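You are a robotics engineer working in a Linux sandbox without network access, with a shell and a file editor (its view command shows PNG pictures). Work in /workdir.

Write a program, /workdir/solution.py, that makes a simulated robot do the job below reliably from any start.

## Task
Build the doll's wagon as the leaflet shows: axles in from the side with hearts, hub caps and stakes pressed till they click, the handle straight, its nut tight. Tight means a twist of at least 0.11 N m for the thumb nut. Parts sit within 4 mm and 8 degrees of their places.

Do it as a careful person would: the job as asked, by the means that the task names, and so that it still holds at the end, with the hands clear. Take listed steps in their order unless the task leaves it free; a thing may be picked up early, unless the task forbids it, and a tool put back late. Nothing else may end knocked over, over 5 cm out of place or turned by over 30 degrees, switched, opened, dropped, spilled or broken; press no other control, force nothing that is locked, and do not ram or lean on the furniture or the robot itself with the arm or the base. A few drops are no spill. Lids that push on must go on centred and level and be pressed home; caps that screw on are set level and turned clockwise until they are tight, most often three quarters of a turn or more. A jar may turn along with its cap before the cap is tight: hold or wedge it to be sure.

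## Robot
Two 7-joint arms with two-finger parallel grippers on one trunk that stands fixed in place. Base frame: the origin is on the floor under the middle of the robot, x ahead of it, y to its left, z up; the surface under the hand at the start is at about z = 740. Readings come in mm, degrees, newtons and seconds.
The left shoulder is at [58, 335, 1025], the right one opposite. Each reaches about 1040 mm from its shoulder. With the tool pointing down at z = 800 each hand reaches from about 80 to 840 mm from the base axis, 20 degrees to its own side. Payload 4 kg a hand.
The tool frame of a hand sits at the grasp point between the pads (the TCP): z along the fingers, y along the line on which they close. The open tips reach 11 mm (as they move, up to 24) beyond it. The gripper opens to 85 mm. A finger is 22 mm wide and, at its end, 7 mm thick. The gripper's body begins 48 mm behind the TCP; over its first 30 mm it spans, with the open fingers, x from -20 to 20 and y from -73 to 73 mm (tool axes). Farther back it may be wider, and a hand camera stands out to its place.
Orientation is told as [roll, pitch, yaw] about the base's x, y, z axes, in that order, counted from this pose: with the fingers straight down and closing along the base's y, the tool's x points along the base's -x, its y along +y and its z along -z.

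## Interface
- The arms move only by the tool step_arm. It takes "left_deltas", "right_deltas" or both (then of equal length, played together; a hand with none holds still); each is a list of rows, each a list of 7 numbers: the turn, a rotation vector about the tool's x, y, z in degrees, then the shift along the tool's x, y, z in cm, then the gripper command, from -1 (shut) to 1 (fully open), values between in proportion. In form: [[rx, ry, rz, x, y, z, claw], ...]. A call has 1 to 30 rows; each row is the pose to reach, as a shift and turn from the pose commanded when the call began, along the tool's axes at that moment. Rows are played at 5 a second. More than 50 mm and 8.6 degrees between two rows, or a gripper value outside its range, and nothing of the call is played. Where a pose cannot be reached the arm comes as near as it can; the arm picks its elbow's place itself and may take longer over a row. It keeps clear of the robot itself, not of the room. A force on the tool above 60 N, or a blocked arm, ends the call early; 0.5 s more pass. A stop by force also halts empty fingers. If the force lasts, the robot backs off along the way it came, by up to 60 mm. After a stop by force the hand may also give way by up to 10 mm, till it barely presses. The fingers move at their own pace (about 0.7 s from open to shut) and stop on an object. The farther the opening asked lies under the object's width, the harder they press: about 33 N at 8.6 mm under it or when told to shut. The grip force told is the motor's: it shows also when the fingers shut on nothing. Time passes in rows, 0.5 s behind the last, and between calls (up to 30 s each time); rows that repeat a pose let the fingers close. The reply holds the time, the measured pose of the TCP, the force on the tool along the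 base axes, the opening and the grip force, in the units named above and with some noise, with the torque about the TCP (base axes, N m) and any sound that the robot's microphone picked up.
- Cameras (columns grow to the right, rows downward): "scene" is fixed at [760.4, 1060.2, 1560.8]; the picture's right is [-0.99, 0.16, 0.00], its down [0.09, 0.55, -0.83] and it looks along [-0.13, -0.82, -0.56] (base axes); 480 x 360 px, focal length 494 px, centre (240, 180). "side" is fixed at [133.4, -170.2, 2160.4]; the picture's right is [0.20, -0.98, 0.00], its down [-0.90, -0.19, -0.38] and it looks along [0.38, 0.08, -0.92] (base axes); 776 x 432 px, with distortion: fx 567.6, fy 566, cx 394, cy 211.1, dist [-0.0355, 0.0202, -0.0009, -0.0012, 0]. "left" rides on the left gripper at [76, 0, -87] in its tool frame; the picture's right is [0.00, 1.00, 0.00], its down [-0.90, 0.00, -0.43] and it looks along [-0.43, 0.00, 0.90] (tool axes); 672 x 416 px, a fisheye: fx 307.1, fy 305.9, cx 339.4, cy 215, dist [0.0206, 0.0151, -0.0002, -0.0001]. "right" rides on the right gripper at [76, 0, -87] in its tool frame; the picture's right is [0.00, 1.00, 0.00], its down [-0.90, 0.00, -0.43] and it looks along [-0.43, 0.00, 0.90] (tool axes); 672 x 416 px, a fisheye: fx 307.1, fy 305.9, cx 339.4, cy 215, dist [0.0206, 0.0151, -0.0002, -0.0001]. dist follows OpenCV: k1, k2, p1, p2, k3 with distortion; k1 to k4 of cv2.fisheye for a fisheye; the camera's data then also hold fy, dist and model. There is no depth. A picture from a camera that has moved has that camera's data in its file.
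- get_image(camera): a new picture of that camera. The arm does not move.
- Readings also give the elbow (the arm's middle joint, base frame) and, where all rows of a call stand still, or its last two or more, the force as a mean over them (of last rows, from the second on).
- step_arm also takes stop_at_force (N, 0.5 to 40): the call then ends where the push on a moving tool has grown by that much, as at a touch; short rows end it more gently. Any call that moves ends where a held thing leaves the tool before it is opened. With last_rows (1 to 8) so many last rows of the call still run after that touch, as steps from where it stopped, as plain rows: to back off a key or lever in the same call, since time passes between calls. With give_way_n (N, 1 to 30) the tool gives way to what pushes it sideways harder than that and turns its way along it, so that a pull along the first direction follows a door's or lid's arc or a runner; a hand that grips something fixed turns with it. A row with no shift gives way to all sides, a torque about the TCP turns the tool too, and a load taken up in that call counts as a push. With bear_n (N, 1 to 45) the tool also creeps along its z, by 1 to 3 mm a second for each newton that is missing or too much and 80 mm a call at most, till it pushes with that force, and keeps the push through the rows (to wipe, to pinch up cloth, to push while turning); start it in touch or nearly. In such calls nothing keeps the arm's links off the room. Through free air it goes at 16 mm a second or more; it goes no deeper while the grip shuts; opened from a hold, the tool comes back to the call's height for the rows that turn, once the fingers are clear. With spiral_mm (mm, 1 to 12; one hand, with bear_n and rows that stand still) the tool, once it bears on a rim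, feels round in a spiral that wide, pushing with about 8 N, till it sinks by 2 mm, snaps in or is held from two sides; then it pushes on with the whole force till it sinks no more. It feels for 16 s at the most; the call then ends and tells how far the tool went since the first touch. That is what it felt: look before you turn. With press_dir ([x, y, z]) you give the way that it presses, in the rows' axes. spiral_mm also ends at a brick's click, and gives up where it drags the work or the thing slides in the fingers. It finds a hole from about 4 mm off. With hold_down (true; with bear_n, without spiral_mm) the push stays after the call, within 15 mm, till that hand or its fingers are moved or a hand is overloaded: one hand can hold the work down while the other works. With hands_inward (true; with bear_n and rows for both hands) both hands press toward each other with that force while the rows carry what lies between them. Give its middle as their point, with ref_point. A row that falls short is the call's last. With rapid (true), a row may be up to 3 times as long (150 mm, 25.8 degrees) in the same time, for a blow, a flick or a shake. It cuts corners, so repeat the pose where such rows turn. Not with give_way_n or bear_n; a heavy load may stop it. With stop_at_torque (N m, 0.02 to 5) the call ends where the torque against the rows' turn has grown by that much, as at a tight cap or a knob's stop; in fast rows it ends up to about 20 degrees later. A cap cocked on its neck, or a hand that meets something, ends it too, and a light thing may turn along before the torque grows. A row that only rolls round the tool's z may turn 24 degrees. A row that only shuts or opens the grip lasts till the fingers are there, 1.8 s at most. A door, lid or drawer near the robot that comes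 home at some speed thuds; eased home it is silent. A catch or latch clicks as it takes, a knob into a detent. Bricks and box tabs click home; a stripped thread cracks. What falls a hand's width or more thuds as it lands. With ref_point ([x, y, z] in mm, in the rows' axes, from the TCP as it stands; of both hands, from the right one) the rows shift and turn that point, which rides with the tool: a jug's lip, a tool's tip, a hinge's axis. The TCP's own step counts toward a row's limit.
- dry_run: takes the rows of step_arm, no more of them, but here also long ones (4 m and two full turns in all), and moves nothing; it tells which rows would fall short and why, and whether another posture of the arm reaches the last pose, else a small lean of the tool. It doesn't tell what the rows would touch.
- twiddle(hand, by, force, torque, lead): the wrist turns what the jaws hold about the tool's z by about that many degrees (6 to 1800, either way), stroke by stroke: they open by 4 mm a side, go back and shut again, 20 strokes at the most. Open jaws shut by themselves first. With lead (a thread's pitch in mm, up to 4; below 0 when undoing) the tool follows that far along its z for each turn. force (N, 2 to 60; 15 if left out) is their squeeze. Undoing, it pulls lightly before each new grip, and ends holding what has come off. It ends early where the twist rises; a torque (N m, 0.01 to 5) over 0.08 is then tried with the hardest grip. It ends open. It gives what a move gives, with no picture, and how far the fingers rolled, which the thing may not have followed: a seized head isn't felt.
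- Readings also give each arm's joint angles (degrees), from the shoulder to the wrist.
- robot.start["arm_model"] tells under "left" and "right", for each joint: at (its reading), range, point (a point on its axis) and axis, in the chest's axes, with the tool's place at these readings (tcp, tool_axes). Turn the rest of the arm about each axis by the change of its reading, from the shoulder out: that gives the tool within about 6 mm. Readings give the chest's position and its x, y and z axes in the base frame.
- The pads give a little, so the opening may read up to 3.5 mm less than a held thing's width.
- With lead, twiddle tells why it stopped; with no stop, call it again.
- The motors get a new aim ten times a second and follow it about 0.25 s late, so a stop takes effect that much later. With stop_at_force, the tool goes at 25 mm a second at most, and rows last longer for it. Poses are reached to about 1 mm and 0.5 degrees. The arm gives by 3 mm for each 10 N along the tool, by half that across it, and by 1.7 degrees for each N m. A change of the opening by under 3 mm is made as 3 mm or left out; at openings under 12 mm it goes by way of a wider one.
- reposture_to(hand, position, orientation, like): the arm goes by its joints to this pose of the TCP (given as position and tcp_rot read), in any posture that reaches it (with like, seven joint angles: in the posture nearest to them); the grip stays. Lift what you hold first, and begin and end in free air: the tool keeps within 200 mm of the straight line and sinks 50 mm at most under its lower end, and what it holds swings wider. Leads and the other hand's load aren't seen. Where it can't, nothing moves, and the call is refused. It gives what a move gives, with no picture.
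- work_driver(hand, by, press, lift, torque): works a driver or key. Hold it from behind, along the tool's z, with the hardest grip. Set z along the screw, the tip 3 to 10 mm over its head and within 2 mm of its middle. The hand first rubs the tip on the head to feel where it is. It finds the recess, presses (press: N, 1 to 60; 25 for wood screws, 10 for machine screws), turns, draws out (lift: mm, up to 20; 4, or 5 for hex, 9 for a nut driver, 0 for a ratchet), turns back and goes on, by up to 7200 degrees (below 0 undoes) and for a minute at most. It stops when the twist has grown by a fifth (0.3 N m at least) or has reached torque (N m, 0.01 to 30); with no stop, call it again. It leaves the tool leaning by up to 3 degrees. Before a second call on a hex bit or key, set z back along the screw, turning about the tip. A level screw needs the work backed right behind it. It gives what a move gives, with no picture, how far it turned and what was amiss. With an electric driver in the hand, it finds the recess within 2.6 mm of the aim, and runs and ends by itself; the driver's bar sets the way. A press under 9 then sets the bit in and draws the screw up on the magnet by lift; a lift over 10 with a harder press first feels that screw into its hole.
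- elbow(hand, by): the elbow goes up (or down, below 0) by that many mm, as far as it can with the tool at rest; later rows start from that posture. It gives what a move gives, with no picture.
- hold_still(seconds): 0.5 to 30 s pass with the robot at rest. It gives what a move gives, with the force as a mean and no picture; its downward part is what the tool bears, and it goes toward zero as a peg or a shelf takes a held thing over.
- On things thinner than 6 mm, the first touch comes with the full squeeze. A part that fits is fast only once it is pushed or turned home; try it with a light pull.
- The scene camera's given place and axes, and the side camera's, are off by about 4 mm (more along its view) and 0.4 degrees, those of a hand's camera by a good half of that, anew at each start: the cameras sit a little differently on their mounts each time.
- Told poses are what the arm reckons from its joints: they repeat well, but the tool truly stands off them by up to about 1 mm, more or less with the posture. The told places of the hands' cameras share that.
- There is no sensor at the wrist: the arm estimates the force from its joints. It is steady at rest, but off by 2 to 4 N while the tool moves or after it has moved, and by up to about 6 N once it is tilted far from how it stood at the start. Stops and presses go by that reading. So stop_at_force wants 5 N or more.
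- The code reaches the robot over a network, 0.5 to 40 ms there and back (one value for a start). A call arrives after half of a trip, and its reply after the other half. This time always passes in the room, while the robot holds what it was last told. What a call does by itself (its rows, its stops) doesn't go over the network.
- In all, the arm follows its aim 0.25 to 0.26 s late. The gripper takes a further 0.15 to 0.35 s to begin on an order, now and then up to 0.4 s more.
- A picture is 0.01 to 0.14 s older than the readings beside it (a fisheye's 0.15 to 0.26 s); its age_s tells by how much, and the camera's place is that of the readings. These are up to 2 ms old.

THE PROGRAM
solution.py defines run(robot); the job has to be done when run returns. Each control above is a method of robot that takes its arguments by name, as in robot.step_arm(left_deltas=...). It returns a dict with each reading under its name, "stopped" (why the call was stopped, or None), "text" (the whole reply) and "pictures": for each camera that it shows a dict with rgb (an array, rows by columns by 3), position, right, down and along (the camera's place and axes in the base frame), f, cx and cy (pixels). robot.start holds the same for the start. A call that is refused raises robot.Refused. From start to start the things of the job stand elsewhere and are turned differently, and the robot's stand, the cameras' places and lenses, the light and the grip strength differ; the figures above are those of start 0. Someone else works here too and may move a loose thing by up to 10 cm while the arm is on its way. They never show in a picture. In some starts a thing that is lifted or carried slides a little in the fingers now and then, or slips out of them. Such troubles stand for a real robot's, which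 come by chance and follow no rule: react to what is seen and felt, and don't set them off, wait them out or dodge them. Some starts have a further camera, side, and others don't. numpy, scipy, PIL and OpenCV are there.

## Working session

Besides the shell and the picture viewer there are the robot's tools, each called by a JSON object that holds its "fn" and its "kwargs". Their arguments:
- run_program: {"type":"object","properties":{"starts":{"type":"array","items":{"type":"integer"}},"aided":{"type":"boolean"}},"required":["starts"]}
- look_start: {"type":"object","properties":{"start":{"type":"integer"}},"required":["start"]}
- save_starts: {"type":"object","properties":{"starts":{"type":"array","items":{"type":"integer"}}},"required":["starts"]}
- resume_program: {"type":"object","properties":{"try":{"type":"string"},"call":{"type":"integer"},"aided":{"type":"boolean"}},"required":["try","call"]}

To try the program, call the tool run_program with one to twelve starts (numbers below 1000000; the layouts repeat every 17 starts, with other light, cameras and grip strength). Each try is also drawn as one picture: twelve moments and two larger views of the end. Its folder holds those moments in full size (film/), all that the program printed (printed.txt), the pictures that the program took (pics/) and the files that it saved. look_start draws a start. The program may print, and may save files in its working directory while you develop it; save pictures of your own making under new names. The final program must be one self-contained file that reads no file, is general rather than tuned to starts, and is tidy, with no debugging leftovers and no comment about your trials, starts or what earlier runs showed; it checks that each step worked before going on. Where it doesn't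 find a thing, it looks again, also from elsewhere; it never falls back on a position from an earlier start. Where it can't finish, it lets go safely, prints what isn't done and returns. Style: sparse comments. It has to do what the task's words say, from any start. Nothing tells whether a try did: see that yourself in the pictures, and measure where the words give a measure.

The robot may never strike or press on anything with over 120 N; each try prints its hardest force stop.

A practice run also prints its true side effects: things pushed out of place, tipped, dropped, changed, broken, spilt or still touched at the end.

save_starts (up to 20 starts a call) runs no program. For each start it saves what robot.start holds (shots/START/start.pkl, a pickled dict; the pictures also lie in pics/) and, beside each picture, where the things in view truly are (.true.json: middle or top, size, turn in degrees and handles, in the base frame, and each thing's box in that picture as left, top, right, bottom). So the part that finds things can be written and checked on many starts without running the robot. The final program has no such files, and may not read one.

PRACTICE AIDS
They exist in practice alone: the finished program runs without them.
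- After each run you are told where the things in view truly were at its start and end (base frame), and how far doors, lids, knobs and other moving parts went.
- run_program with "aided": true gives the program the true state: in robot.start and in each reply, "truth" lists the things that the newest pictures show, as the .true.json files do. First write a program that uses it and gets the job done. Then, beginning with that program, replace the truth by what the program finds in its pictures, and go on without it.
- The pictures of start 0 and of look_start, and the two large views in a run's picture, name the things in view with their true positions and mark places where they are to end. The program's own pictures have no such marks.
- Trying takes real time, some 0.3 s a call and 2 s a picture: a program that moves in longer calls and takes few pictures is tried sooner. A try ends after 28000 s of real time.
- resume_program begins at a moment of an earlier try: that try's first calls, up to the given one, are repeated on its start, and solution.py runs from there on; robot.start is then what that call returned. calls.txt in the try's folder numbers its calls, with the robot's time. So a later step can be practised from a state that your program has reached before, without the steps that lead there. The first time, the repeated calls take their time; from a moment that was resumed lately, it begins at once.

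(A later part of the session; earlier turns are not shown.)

```bash
cd /workdir && sed -n 520,600p src/g_build.py; cat src/z_run.py; cat src/f_handle.py
```

```text
            if not self.part("axle", bore(x, HEART_SIDE - 14 + SHAFT)):
                yield f"{end} axle", self.fit_axle, x
        for x, end in ends.items():
            if not self.part("wheel", bore(x, FAR_SIDE + 7)):
                yield f"second {end} wheel", self.fit_wheel, x
        for x, end in ends.items():
            if self.part("cap", bore(x, FAR_SIDE + 15)) not in self.fast:
                yield f"{end} hub cap", self.fit_cap, x
        if not self.upright():
            yield "turning the wagon over", self.turn_over
        for x, y in CORNERS:
            if not self.part("stake", shift(x, y, HOME)):
                yield f"{'front' if x > 0 else 'rear'} {sides[y]} stake", self.seat_stake, (x, y)
        for y, side in sides.items():
            if any(self.part("stake", shift(x, y, HOME)) not in self.fast for x in (-87, 87)):
                yield f"pressing the {side} stakes", self.press_stakes, y
        for name, (kind, place) in zip(("right", "left", "rear", "front"), RAILS):
            if not self.part(kind, place):
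                yield f"{name} rail", self.fit_rail, kind, place
        if not self.part("handle", shift(*STUD)):
            yield "handle", self.fit_handle
        if self.part("nut", shift(*STUD) @ shift(0, 0, 12)) not in self.fast:
            yield "thumb nut", self.fit_nut
        if not self.inspected:
            yield "last check", self.inspect

    def build(self):
        failures = {}
        for name, step, *arguments in iter(lambda: next(self.steps(), None), None):
            self.daring = 0.6 * failures.get(name, 0)
            try:
                step(*arguments)
                for hand in self.hands:
                    hand.busy = False
            except Trouble as trouble:
                while trouble:
                    print(f"{name}: {trouble}")
                    failures[name] = failures.get(name, 0) + 1
                    if failures[name] > 7:
                        return
                    trouble = self.attempt(self.tidy_up)

    @staticmethod
    def attempt(action, *arguments):
        """Does something; returns the trouble it ran into, if any."""
        try:
            action(*arguments)
        except Trouble as trouble:
            return trouble
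        return None


def run(robot):
    job = Builder(robot)
    trouble = job.attempt(job.survey) and job.attempt(job.survey) or job.attempt(job.choose_places)
    if trouble:
        print(f"Nothing is done: {trouble}.")
    else:
        job.build()
        job.attempt(job.free_hands)
        undone = [name for name, *_ in job.steps()]
        print(f"Not done: {', '.join(undone)}." if undone else "The wagon is built.")
    for hand in job.hands:
        job.attempt(job.park, hand)


# ---------------------------------------------------------------- handling

HOVER = shift(0, 0, -65)
TILTS = (0, 15, -15, 25, -30, 35, 45, 53, 60)
SQUARE, ASKEW = (0, 180), (30, -30, 150, 210, 50, -50, 130, 230)
LEVEL = (140, 180, 180)

# How each kind may be held: the point, the width there, how far under it the tips go, the turns of the closing
# line from its y axis and, if the hold will do to fit it, the least, best and most angle from its z to the tool's.
HOLDS = {
    "wheel": [((0, 0, -6), 56, depth, [0], (40, 90, 95)) for depth in (9, 5)],
    "axle": [((0, 0, z), 6, depth, [0], (57, 68, 92)) for depth in (10, 5.5) for z in (-90, -112)],
    "cap": [((0, 0, -6.5), 17.6, 5.2, [0], (33, 45, 55))],
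    "stake": [((0, 0, -15), 17, 6, [0], None), ((0, 0, -34), 9.8, 4.6, [0], (36, 45, 55)),
              ((0, 0, -15), 17, 2.5, [0], None), ((0, 0, -24), 48, 4.5, (90, 270), None)],
    "long rail": [((x, 0, 5), 22, 3.3, SQUARE, LEVEL) for x in (0, 25, -25)]
                 + [((x, 0, 5), 22, 3.3, SQUARE + ASKEW, None) for x in (0, 55, -55)],
    "short rail": [((0, 0, 5), 22, 3.3, SQUARE, LEVEL)] + [((x, 0, 5), 22, 3.3, SQUARE + ASKEW, None) for x in (0, 35, -35)],
    "handle": [((x, 0, 4.5), 22, 2.8, SQUARE + ASKEW, None) for x in (50, 20)]
              + [((2, 0, 4.5), 22, 2.8, SQUARE, LEVEL), ((94, 0, 4.5), 48, 2.8, SQUARE, None)],
    "nut": [((0, 0, 7), 24.2, 5, [0], None), ((0, 0, 7), 24.2, 0, [0], (177, 180, 180))],
}
ROLLS = {"axle": (0, 10, -10, 20, -20), "wheel": (0, 12, -12)}
FITTERS = {"wheel": ["left"], "axle": ["left"], "cap": ["left"], "handle": ["left"], "nut": ["right"]}


class Grip:
    """Where the tool is, in a thing's frame, when the finger tips reach `beyond` past a point of it."""

    def __init__(self, point, along, camera, width, beyond, spare=14, aside=0.0):
        self.T = self.held = frame(point, along, camera) @ shift(aside, 0, beyond - tip_of(width))
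        self.width, self.opening, self.twin, self.penalty = width, min(width + spare, 85), np.eye(4), 0.0


def leaning(down, toward, tilt):
    """The tool's z and x with the camera toward `toward` and that side tilted up."""
    c, s = np.cos(np.radians(tilt)), np.sin(np.radians(tilt))
    return c * down + s * toward, c * toward - s * down


def pinch(pose, point, width, depth, skew, tilt, spare):
    """A grip with a level closing line whose lowest corner is `depth` under the point."""
    c, s = np.cos(np.radians(tilt)), abs(np.sin(np.radians(tilt)))
    aside = np.clip(11 - depth * s, 0, 11) * min(1, abs(tilt) / 30)
    toward = spin(Z, skew) @ unit(np.cross(Z, pose[:3, 1]))
    along, camera = leaning(-Z, toward, tilt) @ pose[:3, :3]
    return Grip(point, along, camera, width, (depth - (11 - aside) * s) / c, spare, aside * np.sign(tilt))


def twins(kind, T):
    """The poses that a thing cannot be told from T in; a round thing's have their y axis level."""
    if kind in FLATS:
        return [T] if kind == "handle" else [T, T @ turn(Z * 180)]
    poses = [T] + {"wheel": [T @ OVER], "nut": [T @ shift(0, 0, 14) @ OVER]}.get(kind, [])
    if abs(T[2, 2]) > 0.9:
        return [frame(P[:3, 3], P[:3, 2], spin(Z, a)[0]) for P in poses for a in range(0, 360, 15)]
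    return [frame(P[:3, 3], P[:3, 2], s * Z) for P in poses for s in (1, -1)]


def grips(kind, T, fitting):
    """The grips on a thing that lies at T; with `fitting`, only those that will do to fit it."""
    for pose in twins(kind, T)[:1 if kind in FLATS else None]:
        holds = [hold for hold in HOLDS[kind] if hold[-1] or not fitting]
        for rank, (point, width, depth, skews, slants) in enumerate(holds):
            depth = min(depth, put(pose, point)[2] - TABLE - 1.4)
            for skew, tilt, tight, roll in itertools.product(skews, TILTS, (False, True), ROLLS.get(kind, [0])):
                askew = skew in ASKEW
                spare = (7 if tight else 14) + (8 if width > 50 else 0) + (abs(wrap(2 * skew)) / 2.7 if askew else 0)
                if depth < 0 or fitting and askew:
                    continue
                grip = pinch(pose, point, width, depth, skew, tilt, spare)
                grip.twin = inv(T) @ pose @ turn(Z * roll)
                grip.penalty = 0.2 * rank + 0.6 * tight + 1.5 * askew + abs(roll) / 25
                slant = angle(grip.T[:3, 2], Z)
                if askew:
                    grip.held = pinch(pose, point, width, depth, 180 * round(skew / 180), tilt, spare).T
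                if not fitting or slants[0] <= slant <= slants[2]:
                    grip.penalty += abs(slant - slants[1]) / 40 if fitting else abs(tilt) / 60
                    yield grip


class Handler(Finder):
    """Takes things, puts them down and keeps the work place clear."""

    def __init__(self, robot):
        super().__init__(robot)
        self.zones, self.daring, self.dice = {}, 0.0, np.random.default_rng(1)

    def loose(self, *kinds):
        return [t for t in self.of(*kinds) if t.on is None and not t.lost]

    def fitters(self, kind):
        return [h for h in self.hands if h.name in FITTERS.get(kind, [h.name])]

    def stance(self, hand, T, opening, obstacles, bound=np.inf):
        """The cost of coming to T along the tool and leaving so."""
        cost = self.cost(hand, T, opening, obstacles)
        return cost + self.cost(hand, T @ HOVER, opening, obstacles) if cost < bound else np.inf

    def takes(self, thing, hands, options, where=None, more=()):
        """The (cost, hand, grip) by which a thing can be taken where it is, or at `where`."""
        start = thing.pose() if where is None else where
        own = [(s, start @ inv(thing.pose()) @ P) for t in self.load(thing) for s, P in t.pieces()]
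        around = {hand: self.obstacles(hand, [thing]) + own + list(more) for hand in hands}
        for grip in sorted(options, key=lambda g: g.penalty):
            for hand in hands:
                cost = grip.penalty + self.stance(hand, start @ grip.twin @ grip.T, grip.opening, around[hand])
                if cost < np.inf:
                    yield cost + self.daring * self.dice.random(), hand, grip

    def ease(self, thing, where, more=()):
        """What it costs to take a thing from a place so that it can be fitted."""
        takes = self.takes(thing, self.fitters(thing.kind), grips(thing.kind, where, True), where, more)
        return min((take[0] for take in itertools.islice(takes, 4)), default=8)

    def plan(self, thing, takes, goals, crowd=()):
        """The best (cost, hand, grip, goal) to bring a thing to one of the goals, or None."""
        best, known = (np.inf,), {}
        around = {hand: self.obstacles(hand, [thing]) + list(crowd) for hand in self.hands}
        for cost, hand, grip in sorted(takes, key=lambda take: take[0]):
            for goal in goals if cost < best[0] else ():
                T = goal @ grip.held
                key = hand, grip.opening, *np.round(T[:3] * [20, 20, 20, 1]).ravel()
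                if key not in known:
                    known[key] = self.stance(hand, T, grip.opening, around[hand], best[0] - cost)
                    known[key] += self.daring * self.dice.random()
                if cost + known[key] < best[0]:
                    best = cost + known[key], hand, grip, goal
        return best if best[0] < np.inf else None

    def reach(self, hand, thing, grip, give=FLAT):
        """Brings the open fingers round a thing, by sight, and shuts them."""
        self.grip(hand, max(grip.opening, 55))
        self.travel(hand, thing.pose() @ grip.T @ HOVER)
        view, before = self.look(hand), thing.middle()
        if not self.check(thing, [view], give, least=0.55) or norm(thing.middle() - before) > 7:
            thing.lost = thing.on is None
            raise Trouble(f"the {thing.kind} is not where it was")
        T = thing.pose() @ grip.T
        self.grip(hand, grip.opening)
        self.settle(hand, T @ shift(0, 0, -35))
        if self.line(hand, T, 10, stop_at_force=12) and norm(hand.T[:3, 3] - T[:3, 3]) > 3:
            thing.lost = thing.on is None
            raise Trouble(f"the fingers met something at the {thing.kind}")
        self.grip(hand, 0)
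        if not -4.5 < hand.width - grip.width < (3 if grip.held is grip.T else 20):
            self.grip(hand, grip.opening)
            thing.lost = thing.on is None
            raise Trouble(f"the fingers missed the {thing.kind}")

    def take(self, hand, thing, grip, lift=True):
        for rider in self.load(thing):
            rider.T = inv(grip.twin) @ rider.T if rider.on is thing else rider.T
        thing.T = thing.T @ grip.twin
        self.reach(hand, thing, grip)
        error = inv(hand.T) @ thing.pose() @ grip.T
        thing.on, thing.propped = hand, False
        thing.T = shift(error[0, 3], 0, error[2, 3]) @ turn(Y * turn_of(error)[1]) @ inv(grip.held)
        hand.opening = grip.opening
        if lift:
            self.lift(hand, 60)

    def lift(self, hand, height):
        above = shift(0, 0, height) @ hand.aim
        if hand.posture(above)[1] > 1:
            self.settle(hand, shift(0, 0, 20) @ hand.aim)
            above = (self.raised(hand, above, 0) or [above])[0]
        if self.line(hand, above, 15):
            raise Trouble("stopped while lifting")
        hand.free = hand.aim

    def let_go(self, hand, back=HOVER):
        self.grip(hand, hand.opening)
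        self.line(hand, hand.aim @ back)
        hand.busy, hand.free = False, hand.aim

    def set_down(self, hand, thing, goal):
        T = goal @ inv(thing.T)
        self.travel(hand, shift(0, 0, 45) @ T, steady=thing is self.body or len(self.load(thing)) > 1)
        self.line(hand, shift(0, 0, 8) @ T, 10, stop_at_force=12)
        self.line(hand, shift(0, 0, -1) @ T, 4, stop_at_force=8)
        thing.on, thing.T = None, goal
        self.let_go(hand)
        self.grip(hand, max(hand.opening, 55))
        thing.lost = not self.check(thing, [self.look(hand)], least=0.55)
        if thing.lost:
            self.locate(thing)

    def spots(self, thing, movers):
        """Poses on the table, outside the work zones, where a thing has room; the best first."""
        cell, corner = 4.0, np.array([100, self.middle - 700])
        free = np.ones((250, 350), np.uint8)
        for solid, T in self.clutter(thing, *self.hands) + sum(self.zones.values(), []):
            cells = ((put(T, solid.corners)[:, :2] - corner) / cell).astype(np.int32)
            cv2.fillConvexPoly(free, cv2.convexHull(cells[:, ::-1].copy()), 0)
        room = cv2.distanceTransform(free, cv2.DIST_L2, 5) * cell
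        grid = np.array(list(itertools.product(range(290, 760, 20), self.middle + np.arange(-480, 500, 20))))
        spans = [np.min([abs(norm(grid - h.shoulder[:2], axis=1) - 480) for h in hands], 0)
                 for hands in (movers, self.fitters(thing.kind))]
        far = sum(np.maximum(span - 130, 0) / 100 + 9 * (span > 250) for span in spans)
        far = far + norm(grid - thing.middle()[:2], axis=1) / 600
        options = []
        for rank, (lie, _, yaws) in enumerate(LIES[thing.kind][:2 if thing.kind == "cap" else 1]):
            for yaw in range(0, 360, 30) if len(yaws) > 1 else [0]:
                skin = put(turn(Z * yaw) @ lie, np.vstack([s.skin for s in thing.solids]))[::3, :2]
                gap = room[tuple(((grid[:, None] + skin - corner) / cell).astype(int).T)].min(0)
                score = far + 12 / np.minimum(gap + 0.1, 45) + 9 * (gap < 16) + 0.3 * self.dice.random(len(grid))
                options += [(score[i] + 0.1 * rank, level(*grid[i], yaw) @ lie) for i in np.argsort(score)[:12] if score[i] < 9]
        return [T for _, T in sorted(options, key=lambda option: option[0])]

    def place_for(self, thing, takes):
        """The plan to put a thing where it is out of the way and easy to take for fitting, or None."""
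        zones = sum(self.zones.values(), [])
        takes = sorted(takes, key=lambda take: take[0])[:12]
        best = np.inf, None
        for rank, spot in enumerate(self.spots(thing, {hand for _, hand, _ in takes}) if takes else []):
            if best[0] < 1.2 + rank / 15 + self.daring or rank > 70:
                break
            ease = self.ease(thing, spot, zones)
            choice = ease < best[0] and self.plan(thing, takes, twins(thing.kind, spot))
            if choice and ease + (choice[0] - takes[0][0]) / 2 < best[0]:
                best = ease + (choice[0] - takes[0][0]) / 2, choice
        return best[1]

    def move_aside(self, thing):
        """Moves a thing to a better place or, where it is hemmed in, one of its neighbours."""
        near = {t: separation(t.pieces(), thing.pieces(), 70) for t in self.loose(*HOLDS) if t is not thing}
        neighbours = sorted((t for t in near if near[t] < 70 and t.kind not in ("wheel", "axle")), key=near.get)
        for mover in self.burden(thing) + [thing] + neighbours:
            if mover is thing or self.daring or not self.burden(mover):
                takes = list(self.takes(mover, self.hands, grips(mover.kind, mover.pose(), False)))
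                choice = self.place_for(mover, takes)
                if choice:
                    _, hand, grip, goal = choice
                    self.take(hand, mover, grip)
                    return self.set_down(hand, mover, goal)
        raise Trouble(f"the {thing.kind} cannot be taken")

    def burden(self, thing):
        """The things that lean on a flat one."""
        return [t for t in self.loose(*HOLDS) if thing.kind in FLATS and t.propped and t is not thing
                and separation(t.pieces(), thing.pieces(), 4) < 4]

    def clear(self, zone):
        for _ in range(20):
            inside = [t for t in self.loose("stake", "cap", "nut", *FLATS) if separation(t.pieces(), zone, 0) < 0]
            if not inside:
                return
            self.move_aside(min(inside, key=lambda t: t.kind in FLATS))
        raise Trouble("the work place cannot be cleared")

    def choose(self, things, goals, crowd=()):
        """The best (thing, hand, grip, goal) for fitting one of the things, or None."""
        plans = {t: self.plan(t, self.takes(t, self.fitters(t.kind), grips(t.kind, t.pose(), True)), goals, crowd)
                 for t in things if t.kind == "axle" or not t.propped and not self.burden(t)}
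        thing = min(filter(plans.get, plans), key=lambda t: plans[t][0], default=None)
        return thing and (thing, *plans[thing][1:])

    def fetch(self, kind, goals, crowd=(), among=None):
        """Takes a thing of a kind so that it can be brought to one of the goals; returns hand, thing and goal."""
        for _ in range(5):
            things = sorted(among or self.loose(kind), key=lambda t: (t.propped, len(self.burden(t))))
            choice = self.choose(things, goals, crowd)
            if choice:
                thing, hand, grip, goal = choice
                self.take(hand, thing, grip)
                return hand, thing, goal
            if things:
                self.move_aside(things[self.dice.integers(len(things)) if self.daring else 0])
        raise Trouble(f"no {kind} can be brought to its place")

    def drop_off(self, hand, thing):
        """Puts down what a hand still holds: at a free place if it can, else straight down."""
        grip = Grip((0, 0, 0), Z, X, 0, 0, hand.opening)
        grip.held = inv(thing.T)
        choice = thing is not self.body and len(self.load(thing)) == 1 and self.place_for(thing, [(0, hand, grip)])
        if choice and not self.daring > 2:
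            return self.set_down(hand, thing, choice[3])
        self.line(hand, shift(0, 0, TABLE + 25 - hand.T[2, 3]) @ hand.aim, 8, stop_at_force=8)
        self.lose(hand)
        self.let_go(hand)

    def free_hands(self):
        for hand in self.hands:
            if not self.load(hand) and hand.claw == -1 and hand.width > 1.5:
                self.grip(hand, min(hand.width + 14, 85))
            if norm(hand.T[:3, 3] - hand.free[:3, 3]) > 5 and not self.body.rides(hand):
                self.line(hand, hand.free, 12)
            hand.busy = False
        for thing in self.things:
            if thing.on in self.hands:
                self.drop_off(thing.on, thing)

    def tidy_up(self):
        """Frees both hands after a step that went wrong, and finds what has got lost."""
        self.free_hands()
        for thing in sorted((t for t in self.things if t.lost), key=lambda t: t is not self.body):
            self.locate(thing)
```

```bash
cd /workdir && cat src/d_rig.py src/e_find.py
```

```text
def pointing(yaw, tilt=0.0):
    """The tool pointing down, turned by yaw and tilted with its camera side up."""
    return turn(Z * yaw) @ turn(Y * (180 + tilt))


def eased(count):
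    """Shares of a way for its rows: evenly spaced but for a gentle start and end."""
    pace = np.minimum(np.minimum(np.arange(count + 3) + 1, np.arange(count + 3)[::-1] + 1) / 2.5, 1)
    return np.cumsum(pace) / pace.sum()


def rows_for(A, B, step=38.0):
    return int(max(norm(B[:3, 3] - A[:3, 3]) / step, norm(turn_of(inv(A) @ B)) / min(7.0, step / 2))) + 1


TOP = Thing("table", shift(), solids=[box((180, 1100), (-1000, 1500), (TABLE - 40, TABLE))])
TRUNK = Thing("trunk", shift(), solids=[box((-200, 150), (-480, 480), (0, 830)), box((-200, 90), (-90, 90), (0, 1700))])


def furniture(block):
    """The walls, the leaflets and the chair kit, which stand round the four-hole block."""
    leaflets = [Solid([(x, y, z) for x, z in ((42, 0), (183, 265), (245, 0)) for y in ys], "paper")
                for ys in ((-180, 252), (588, 1020))]
    return Thing("room", shift(*block.T[:3, 3]), solids=leaflets + [
        box((-900, 400), (-900, -535), (-700, 1500)), box((250, 600), (-900, 1500), (-700, 1500)),
        box((-220, -120), (476, 666), (0, 160), "rods"), box((-230, 42), (600, 1100), (0, 30))])


class Rig:
    """The two arms in the room: moving without touching, and looking."""

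    def __init__(self, robot):
        self.robot = robot
        self.hands = self.left, self.right = [Hand(robot.start, name) for name in ("left", "right")]
        self.things, self.fixed, self.clicks = [], [TRUNK], 0

    def call(self, control, **arguments):
        try:
            reply = getattr(self.robot, control)(**arguments)
        except self.robot.Refused as refusal:
            raise Trouble(f"a move was refused: {refusal}") from None
        if control != "get_image":
            for hand in self.hands:
                hand.read(reply)
            self.clicks += str(reply.get("heard")).count("snap")
        return reply

    def other(self, hand):
        return self.right if hand is self.left else self.left

    def load(self, hand):
        return [t for t in self.things if t.rides(hand)]

    def scene(self):
        return [t for t in self.things if not t.lost] + self.fixed[1:]

    def lose(self, hand):
        for thing in self.load(hand):
            if thing.on is hand or thing.on.kind == "axle":
                thing.move_to(None)
                thing.lost = True

    def clutter(self, *skip):
        return [p for t in self.scene() + [TRUNK] if not any(t.rides(s) for s in skip) for p in t.pieces()]

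    def obstacles(self, hand, skip=()):
        """What the hand has to miss; an idle other hand counts as parked."""
        other = self.other(hand)
        return self.clutter(hand, *skip) + (other.pieces() if other.busy else other.parked)

    def cost(self, hand, T, width, obstacles):
        """How bad it is for the hand to be at T; infinite if it cannot be."""
        q, strain = hand.posture(T, 1)
        if strain >= 1:
            return np.inf
        pieces = hand.pieces(T, width, q)
        gap = separation(pieces, obstacles, 10)
        return np.inf if gap < 1 or separation(pieces, TOP.pieces(), 1) < 0.5 else strain + 3 / gap - 0.3

    def play(self, paths, **options):
        """Moves each hand through its poses; returns why they stopped short, if they did."""
        for first in range(0, len(next(iter(paths.values()))), 28):
            parts = {hand: [hand.aim] + poses[first:first + 28] for hand, poses in paths.items()}
            rows = {f"{hand.name}_deltas": [[*map(float, turn_of(D)), *map(float, D[:3, 3] / 10), hand.claw]
                                            for D in inv(hand.aim) @ part[1:]] for hand, part in parts.items()}
            reply = self.call("step_arm", **rows, **options)
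            touched = "force on the tool changed" in (reply["stopped"] or "")
            for hand, part in parts.items():
                if touched:
                    fine = [between(A, B, s) for A, B in zip(part, part[1:]) for s in np.linspace(0, 1, 12)]
                    hand.aim = min(fine, key=lambda T: norm(T[:3, 3] - hand.T[:3, 3]))
                elif reply["stopped"] or f"{hand.name} hand out of reach" in reply["text"]:
                    hand.aim = hand.T
                else:
                    hand.aim = part[-1]
            for hand in self.hands:
                gone = f"({hand.name} hand): the held thing left" in (reply["stopped"] or "")
                if self.load(hand) and hand.claw == -1 and (gone or hand.width < 1.5):
                    self.lose(hand)
                    raise Trouble(f"something slipped from the {hand.name} hand")
            if reply["stopped"]:
                return reply["stopped"]
        return None

    def lines(self, goals, step, **options):
        shares = eased(max(rows_for(hand.aim, T, step) for hand, T in goals.items()))
        return self.play({hand: [between(hand.aim, T, s) for s in shares] for hand, T in goals.items()}, **options)

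    def line(self, hand, T, step=25.0, **options):
        return self.lines({hand: T}, step, **options)

    def settle(self, hand, T):
        if self.line(hand, T, 20):
            raise Trouble("the arm was stopped")

    def grip(self, hand, width):
        hand.claw = float(np.clip(width / 42.5 - 1, -1, 1))
        self.play({hand: [hand.aim] * 3})

    def leg(self, hand, A, qa, B, qb, steady):
        """Poses and postures from A to B: by the joints, or `steady`, turning only about the vertical."""
        if steady:
            rough = (qb - qa) @ (hand.signs * [1, 0, 0, 0, 0, 0, -1])
            yaw = rough + wrap(heading(B[:3, 1]) - heading(A[:3, 1]) - rough)
            unturned = about(B[:3, 3], turn(-Z * yaw)) @ B
            count = rows_for(A, unturned, 30) + int(abs(yaw) / 6.5)
            poses = [between(A, unturned, s) for s in eased(count)]
            poses = [about(T[:3, 3], turn(Z * yaw * s)) @ T for T, s in zip(poses, eased(count))]
            postures = [hand.joints(T) for T in poses]
            if any(hand.strain(q) > 1.1 for q in postures) or abs(np.diff([qa, *postures], axis=0))[:, 6].max() > 90:
                return None
            return poses, postures
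        rough = [hand.forward(qa + (qb - qa) * s)[0] for s in np.linspace(0, 1, 9)]
        count = int(max(rows_for(a, b, 38 / 10) for a, b in zip(rough, rough[1:])) * 0.8) + 1
        count = max(count, int(max(norm(turn_of(inv(a) @ b)) for a, b in zip(rough, rough[1:])) * 8 / 7) + 1)
        postures = [qa + (qb - qa) * s for s in eased(count)]
        return [hand.forward(q)[0] for q in postures[:-1]] + [B], postures

    def raised(self, hand, T, height):
        """A pose over T, drawn in toward the shoulder as far as need be, and its posture."""
        inward = unit((hand.shoulder - T[:3, 3]) * [1, 1, 0])
        for pull in (0, 50, 100, 160, -60):
            above = shift(*inward * pull + Z * height) @ T
            q, strain = hand.posture(above)
            if strain < 1:
                return above, q
        return None

    def way(self, hand, T, steady, obstacles):
        """The legs of the first clear way to T, or None."""
        start, goal = (hand.T, hand.q), (T, hand.posture(T)[0])
        load = [(s, inv(hand.T) @ P) for t in self.load(hand) for s, P in t.pieces()]
        width = max(hand.width, 42.5 * (hand.claw + 1))

        def gap(P, q):
            return separation(hand.pieces(P, width, q) + [(s, P @ G) for s, G in load], obstacles, 20)

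        ends = [(gap(P, q) - 1.5, P[:3, 3]) for P, q in (start, goal)]
        if ends[1][0] < -3:
            return None
        turned = shift(*-T[:3, 3]) @ T if steady else pointing(hand.side * np.clip(160 - goal[1][6], 20, 300))
        routes = [[]] + [[self.raised(hand, P, h) for P, h in ((hand.T, a), (T, b)) if h]
                         for a, b in ((60, 0), (0, 60), (60, 60), (130, 0), (0, 130), (130, 130), (220, 220))]
        routes += [route[:1] + [self.raised(hand, shift(x, y * hand.side, 1010) @ turned, 0)] + route[1:]
                   for x, y in ((470, 140), (470, 400)) for route in ([], routes[3], routes[6])]
        for care, route in itertools.product((1.0, 0.4), routes):
            if any(stop is None for stop in route):
                continue
            stops = [start, *route, goal]
            legs = [self.leg(hand, *a, *b, steady) for a, b in zip(stops, stops[1:])]
            if all(legs) and all(gap(P, q) >= min(18 * care, *(min(g, g * care) + care * norm(P[:3, 3] - p) / 5 for g, p in ends))
                                 for leg in legs for P, q in zip(*leg)):
                return legs
        return None

    def travel(self, hand, T, steady=False):
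        other = self.other(hand)
        q = hand.posture(T)[0]
        if q is None:
            raise Trouble("a place is out of reach")
        obstacles = self.clutter(hand) + TOP.pieces()
        near = not other.busy and separation(hand.pieces(T, 85, q), other.pieces(), 130) < 130
        legs = None if near else self.way(hand, T, steady, obstacles + other.pieces())
        if legs is None and not other.busy:
            self.park(other)
            legs = self.way(hand, T, steady, obstacles + other.pieces())
        if legs is None:
            raise Trouble("no clear way")
        for poses, postures in legs:
            for part in np.array_split(np.arange(len(poses)), (len(poses) + 21) // 22):
                stopped = self.play({hand: [poses[i] for i in part]})
                if stopped:
                    raise Trouble(f"stopped on the way: {stopped}")
                if norm(hand.forward(hand.q)[1][1] - hand.forward(postures[part[-1]])[1][1]) > 60:
                    self.reposture(hand, poses[part[-1]], postures[part[-1]])
                hand.aim = between(hand.aim, hand.T, 1 if norm(hand.aim[:3, 3] - hand.T[:3, 3]) > 1.3 else 0.3)
                hand.free = hand.aim

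    def reposture(self, hand, T, q):
        angles = Rotation.from_matrix(T[:3, :3] * [-1, 1, -1]).as_euler("xyz", degrees=True)
        try:
            self.call("reposture_to", hand=hand.name, position=T[:3, 3].tolist(), orientation=angles.tolist(),
                      like=q.tolist())
            hand.aim = T
        except Trouble:
            pass

    def park(self, hand):
        if norm(hand.T[:3, 3] - hand.berth[:3, 3]) > 20:
            yaw = np.clip(180 - hand.q[6], 40, 320)
            other = self.other(hand)
            busy, other.busy = other.busy, True
            try:
                self.travel(hand, hand.berth @ pointing(hand.side * yaw))
            finally:
                other.busy = busy

    def look(self, hand):
        self.call("hold_still", seconds=0.5)
        return View(hand, self.call("get_image", camera=hand.name)["pictures"][hand.name], self.hands)

    def look_at(self, hand, point, distance, stances):
        """Looks at a point from the first of the (yaw, tilt) stances that the arm can take with ease."""
        obstacles, best = self.obstacles(hand), (np.inf, None)
        for rank, (yaw, tilt) in enumerate(stances):
            T = pointing(yaw, tilt)
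            T = shift(*point - put(T @ MOUNT, (0, -0.05 * distance, distance))) @ T
            q, strain = hand.posture(T)
            if strain < 1 and strain + rank / len(stances) / 2 < best[0]:
                if separation(hand.pieces(T, 85, q), obstacles + TOP.pieces(), 15) >= 15:
                    best = strain + rank / len(stances) / 2, T
        if best[1] is None:
            return None
        self.travel(hand, best[1])
        return self.look(hand)


# ---------------------------------------------------------------- finding the parts

KIT = {"body": 1, "rack": 1, "cradle": 1, "long rail": 2, "short rail": 2, "handle": 1, "nut": 1, "cap": 2, "stake": 4}
FLATS = ("long rail", "short rail", "handle")
CROSSING = [{"wheel", "axle"}] + [{"stake", kind} for kind in FLATS]


class Finder(Rig):
    """Keeps track of where the things are."""

    def of(self, *kinds):
        return [t for t in self.things if t.kind in kinds]

    def match(self, thing, views, give=FLAT, reach=8):
        """Fits a thing to the views; returns the share of its outline that matched and a score for the match."""
        hits, count = fit([thing], views, self.scene(), give, reach)
        return hits / max(count, 15), 1.7 * hits - 0.7 * count

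    def check(self, thing, views, give=FLAT, reach=10, least=0.5):
        """Fits a thing to the views; where they do not show it, it keeps its pose and False is returned."""
        before = thing.T
        if self.match(thing, views, give, reach)[0] < least:
            thing.T = before
            return False
        return True

    def candidates(self, thing, lie, views, low, high, floor=0.0):
        """Poses in which the views seem to show the thing, where no other thing is known to be, the best first."""
        T, colours, yaws = lie
        pieces = [(s, T @ inv(thing.pose()) @ P) for t in {thing, *self.load(thing)} for s, P in t.pieces()]
        pieces += [(s, P) for kind, P in CONTENTS.get(thing.kind, []) for s in SHAPES[kind]]
        known = [t for t in self.scene() if not t.rides(thing)]
        rivals = [p for t in known if {t.kind, thing.kind} not in CROSSING for p in t.pieces()]
        for score, P in search(pieces, colours, yaws, views, low, high, known, floor):
            centres = put(P @ T, [s.centre for s in thing.solids])
            if score > 0.3 and all(s.distance(put(inv(R), centres)).min() > 1 for s, R in rivals):
                rivals += [(s, P @ T) for s in thing.solids]
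                yield P @ T

    def rest(self, thing, views):
        """Fits a loose thing as it lies on the table or, if that cannot be, propped up on something."""
        result, flat = self.match(thing, views), thing.T
        others = [p for t in self.scene() if not t.rides(thing) and t.kind not in CONTENTS for p in t.pieces()]
        sunk = thing.kind not in FLATS and separation(thing.pieces(), others, 0) < -2
        thing.propped = False
        if len(views) > 1 and (sunk or result[0] < 0.6):
            freed = [self.match(thing, views, FREE, reach) for reach in (14, 6)][-1]
            thing.propped = sunk or freed[0] > result[0] + 0.2
            result, thing.T = (freed, thing.T) if thing.propped else (result, flat)
            for _ in range(6 * sunk):
                thing.T = shift(0, 0, 1.0 * (separation(thing.pieces(), others + TOP.pieces(), 0) < -1)) @ thing.T
        return result

    def recognise(self, thing, views, spot, radius):
        """Gives a loose thing the pose near a spot that suits the views best; False if none does."""
        low, high = spot[:2] - radius, spot[:2] + radius
        high_up = self.body.T[2, 3] > TABLE + 50 and thing is not self.body
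        poses = [thing.T] + [T for lie in LIES[thing.kind] for floor in ((0, DECK) if high_up else (0,))
                             for T in itertools.islice(self.candidates(thing, lie, views, low, high, floor), 3)]
        best = -np.inf, thing.T, thing.propped
        for thing.T in poses[thing.lost:]:
            share, score = self.rest(thing, views)
            if share > 0.5 and score > best[0]:
                best = score, thing.T, thing.propped
        _, thing.T, thing.propped = best
        return best[0] > 0

    def watch(self, spot, count=2, distance=260):
        """Pictures of a spot from above, from different sides."""
        views, idle = [], sorted((h for h in self.hands if not h.busy), key=lambda h: norm(h.shoulder - spot))
        for hand, yaw in itertools.product(idle, (60, 150, 300, 240, 20)):
            if len(views) < count:
                stances = [(heading(spot - hand.shoulder) + hand.side * (yaw + a), tilt)
                           for tilt in (10, -10, 30, -25) for a in (0, 20, -20)]
                views += filter(None, [self.look_at(hand, spot, distance, stances)])
        return views

    def sweep(self, hand, offset=0):
        """Pictures of the hand's half of the table from above."""
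        s = hand.side
        places = [(430, 360 * s, 20), (770, 350 * s, 20), (680, 110 * s, 40), (420, 110 * s, 100)]
        stances = [(turned, tilt) for tilt in (15, 5, -8, -20) for turned in (0, 25, -20, 50)]
        views = [self.look_at(hand, np.array([x - offset, self.middle + y + offset * s, TABLE]), 340,
                              [((yaw + offset + a) * s, b) for a, b in stances]) for x, y, yaw in places]
        return [v for v in views if v]

    def hints(self, thing):
        """Spots where a thing may be: where it was last, then whatever looks like it on the table."""
        yield np.r_[thing.middle()[:2], TABLE + 10]
        for offset in (0, 70):
            views = self.sweep(self.left, offset) + self.sweep(self.right, offset)
            for lie in LIES[thing.kind]:
                for T in list(itertools.islice(self.candidates(thing, lie, views, self.low, self.high), 2)):
                    yield put(T, thing.centre)

    def locate(self, thing):
        thing.lost = True
        for spot in self.hints(thing):
            if self.recognise(thing, self.watch(spot), spot, 170):
                there = thing.middle()
                if norm((there - spot)[:2]) < 60 or self.recognise(thing, self.watch(there), there, 40):
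                    thing.lost = False
                    return
        raise Trouble(f"the {thing.kind} is nowhere to be seen")

    def find_block(self):
        views = [View(h, self.robot.start["pictures"][h.name], self.hands) for h in self.hands]
        block = Thing("block", shift())
        for x, y, yaw in ((680, 110, 30), (720, 50, 60), (640, 180, 0)):
            views += filter(None, [self.look_at(h, np.array([x, y * h.side - 60, TABLE]), 380, [(yaw * h.side, 0)])
                                   for h in self.hands])
            for block.T in self.candidates(block, LIES["block"][0], views, (620, -400), (860, 250)):
                if self.match(block, views[2:])[0] > 0.3:
                    return block, views
        raise Trouble("the work place is not in view")

    def survey(self):
        """Finds all things and, from them, how the cameras sit on the hands."""
        self.things, self.fixed = [], [TRUNK]
        block, views = self.find_block()
        self.things.append(block)
        self.fixed.append(furniture(block))
        self.middle = block.T[1, 3]
        self.low, self.high = np.array([200, self.middle - 520]), np.array([980, self.middle + 560])
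        for offset in (0, 70):
            views += self.sweep(self.left, offset) + self.sweep(self.right, offset)
            for kind, count in KIT.items():
                found = self.candidates(Thing(kind, shift()), LIES[kind][0], views, self.low, self.high)
                for T in itertools.islice(found, count - len(self.of(kind))):
                    self.things += [Thing(kind, T)] + [Thing(k, T @ P) for k, P in CONTENTS.get(kind, [])]
            missing = [kind for kind, count in KIT.items() if len(self.of(kind)) < count]
            if not missing:
                break
        else:
            raise Trouble(f"not found: {', '.join(missing)}")
        self.body = self.of("body")[0]
        marks = self.of("body", "block", "cap", *FLATS)
        for hand in (self.right, self.left):
            s = hand.side
            for yaw, tilt in ((110, -15), (190, 30), (260, -10)):
                stances = [(s * (yaw + a), tilt * b) for b in (1, 0.5, 0) for a in (0, -25, 25)]
                views += filter(None, [self.look_at(hand, self.body.middle() + (-30, 30 * s, 0), 230, stances)])
            fit(marks, [v for v in views[2:] if v.hand is hand], self.scene(), (9, 9, 0, 0, 0, 5), tune=True)
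        for thing in self.things:
            near = sorted(views[2:], key=lambda v: norm(v.pose()[:2, 3] - thing.middle()[:2]))[:6]
            if thing.kind in (*FLATS, "stake"):
                self.recognise(thing, near, thing.middle(), 30)
            else:
                self.match(thing, near)
```

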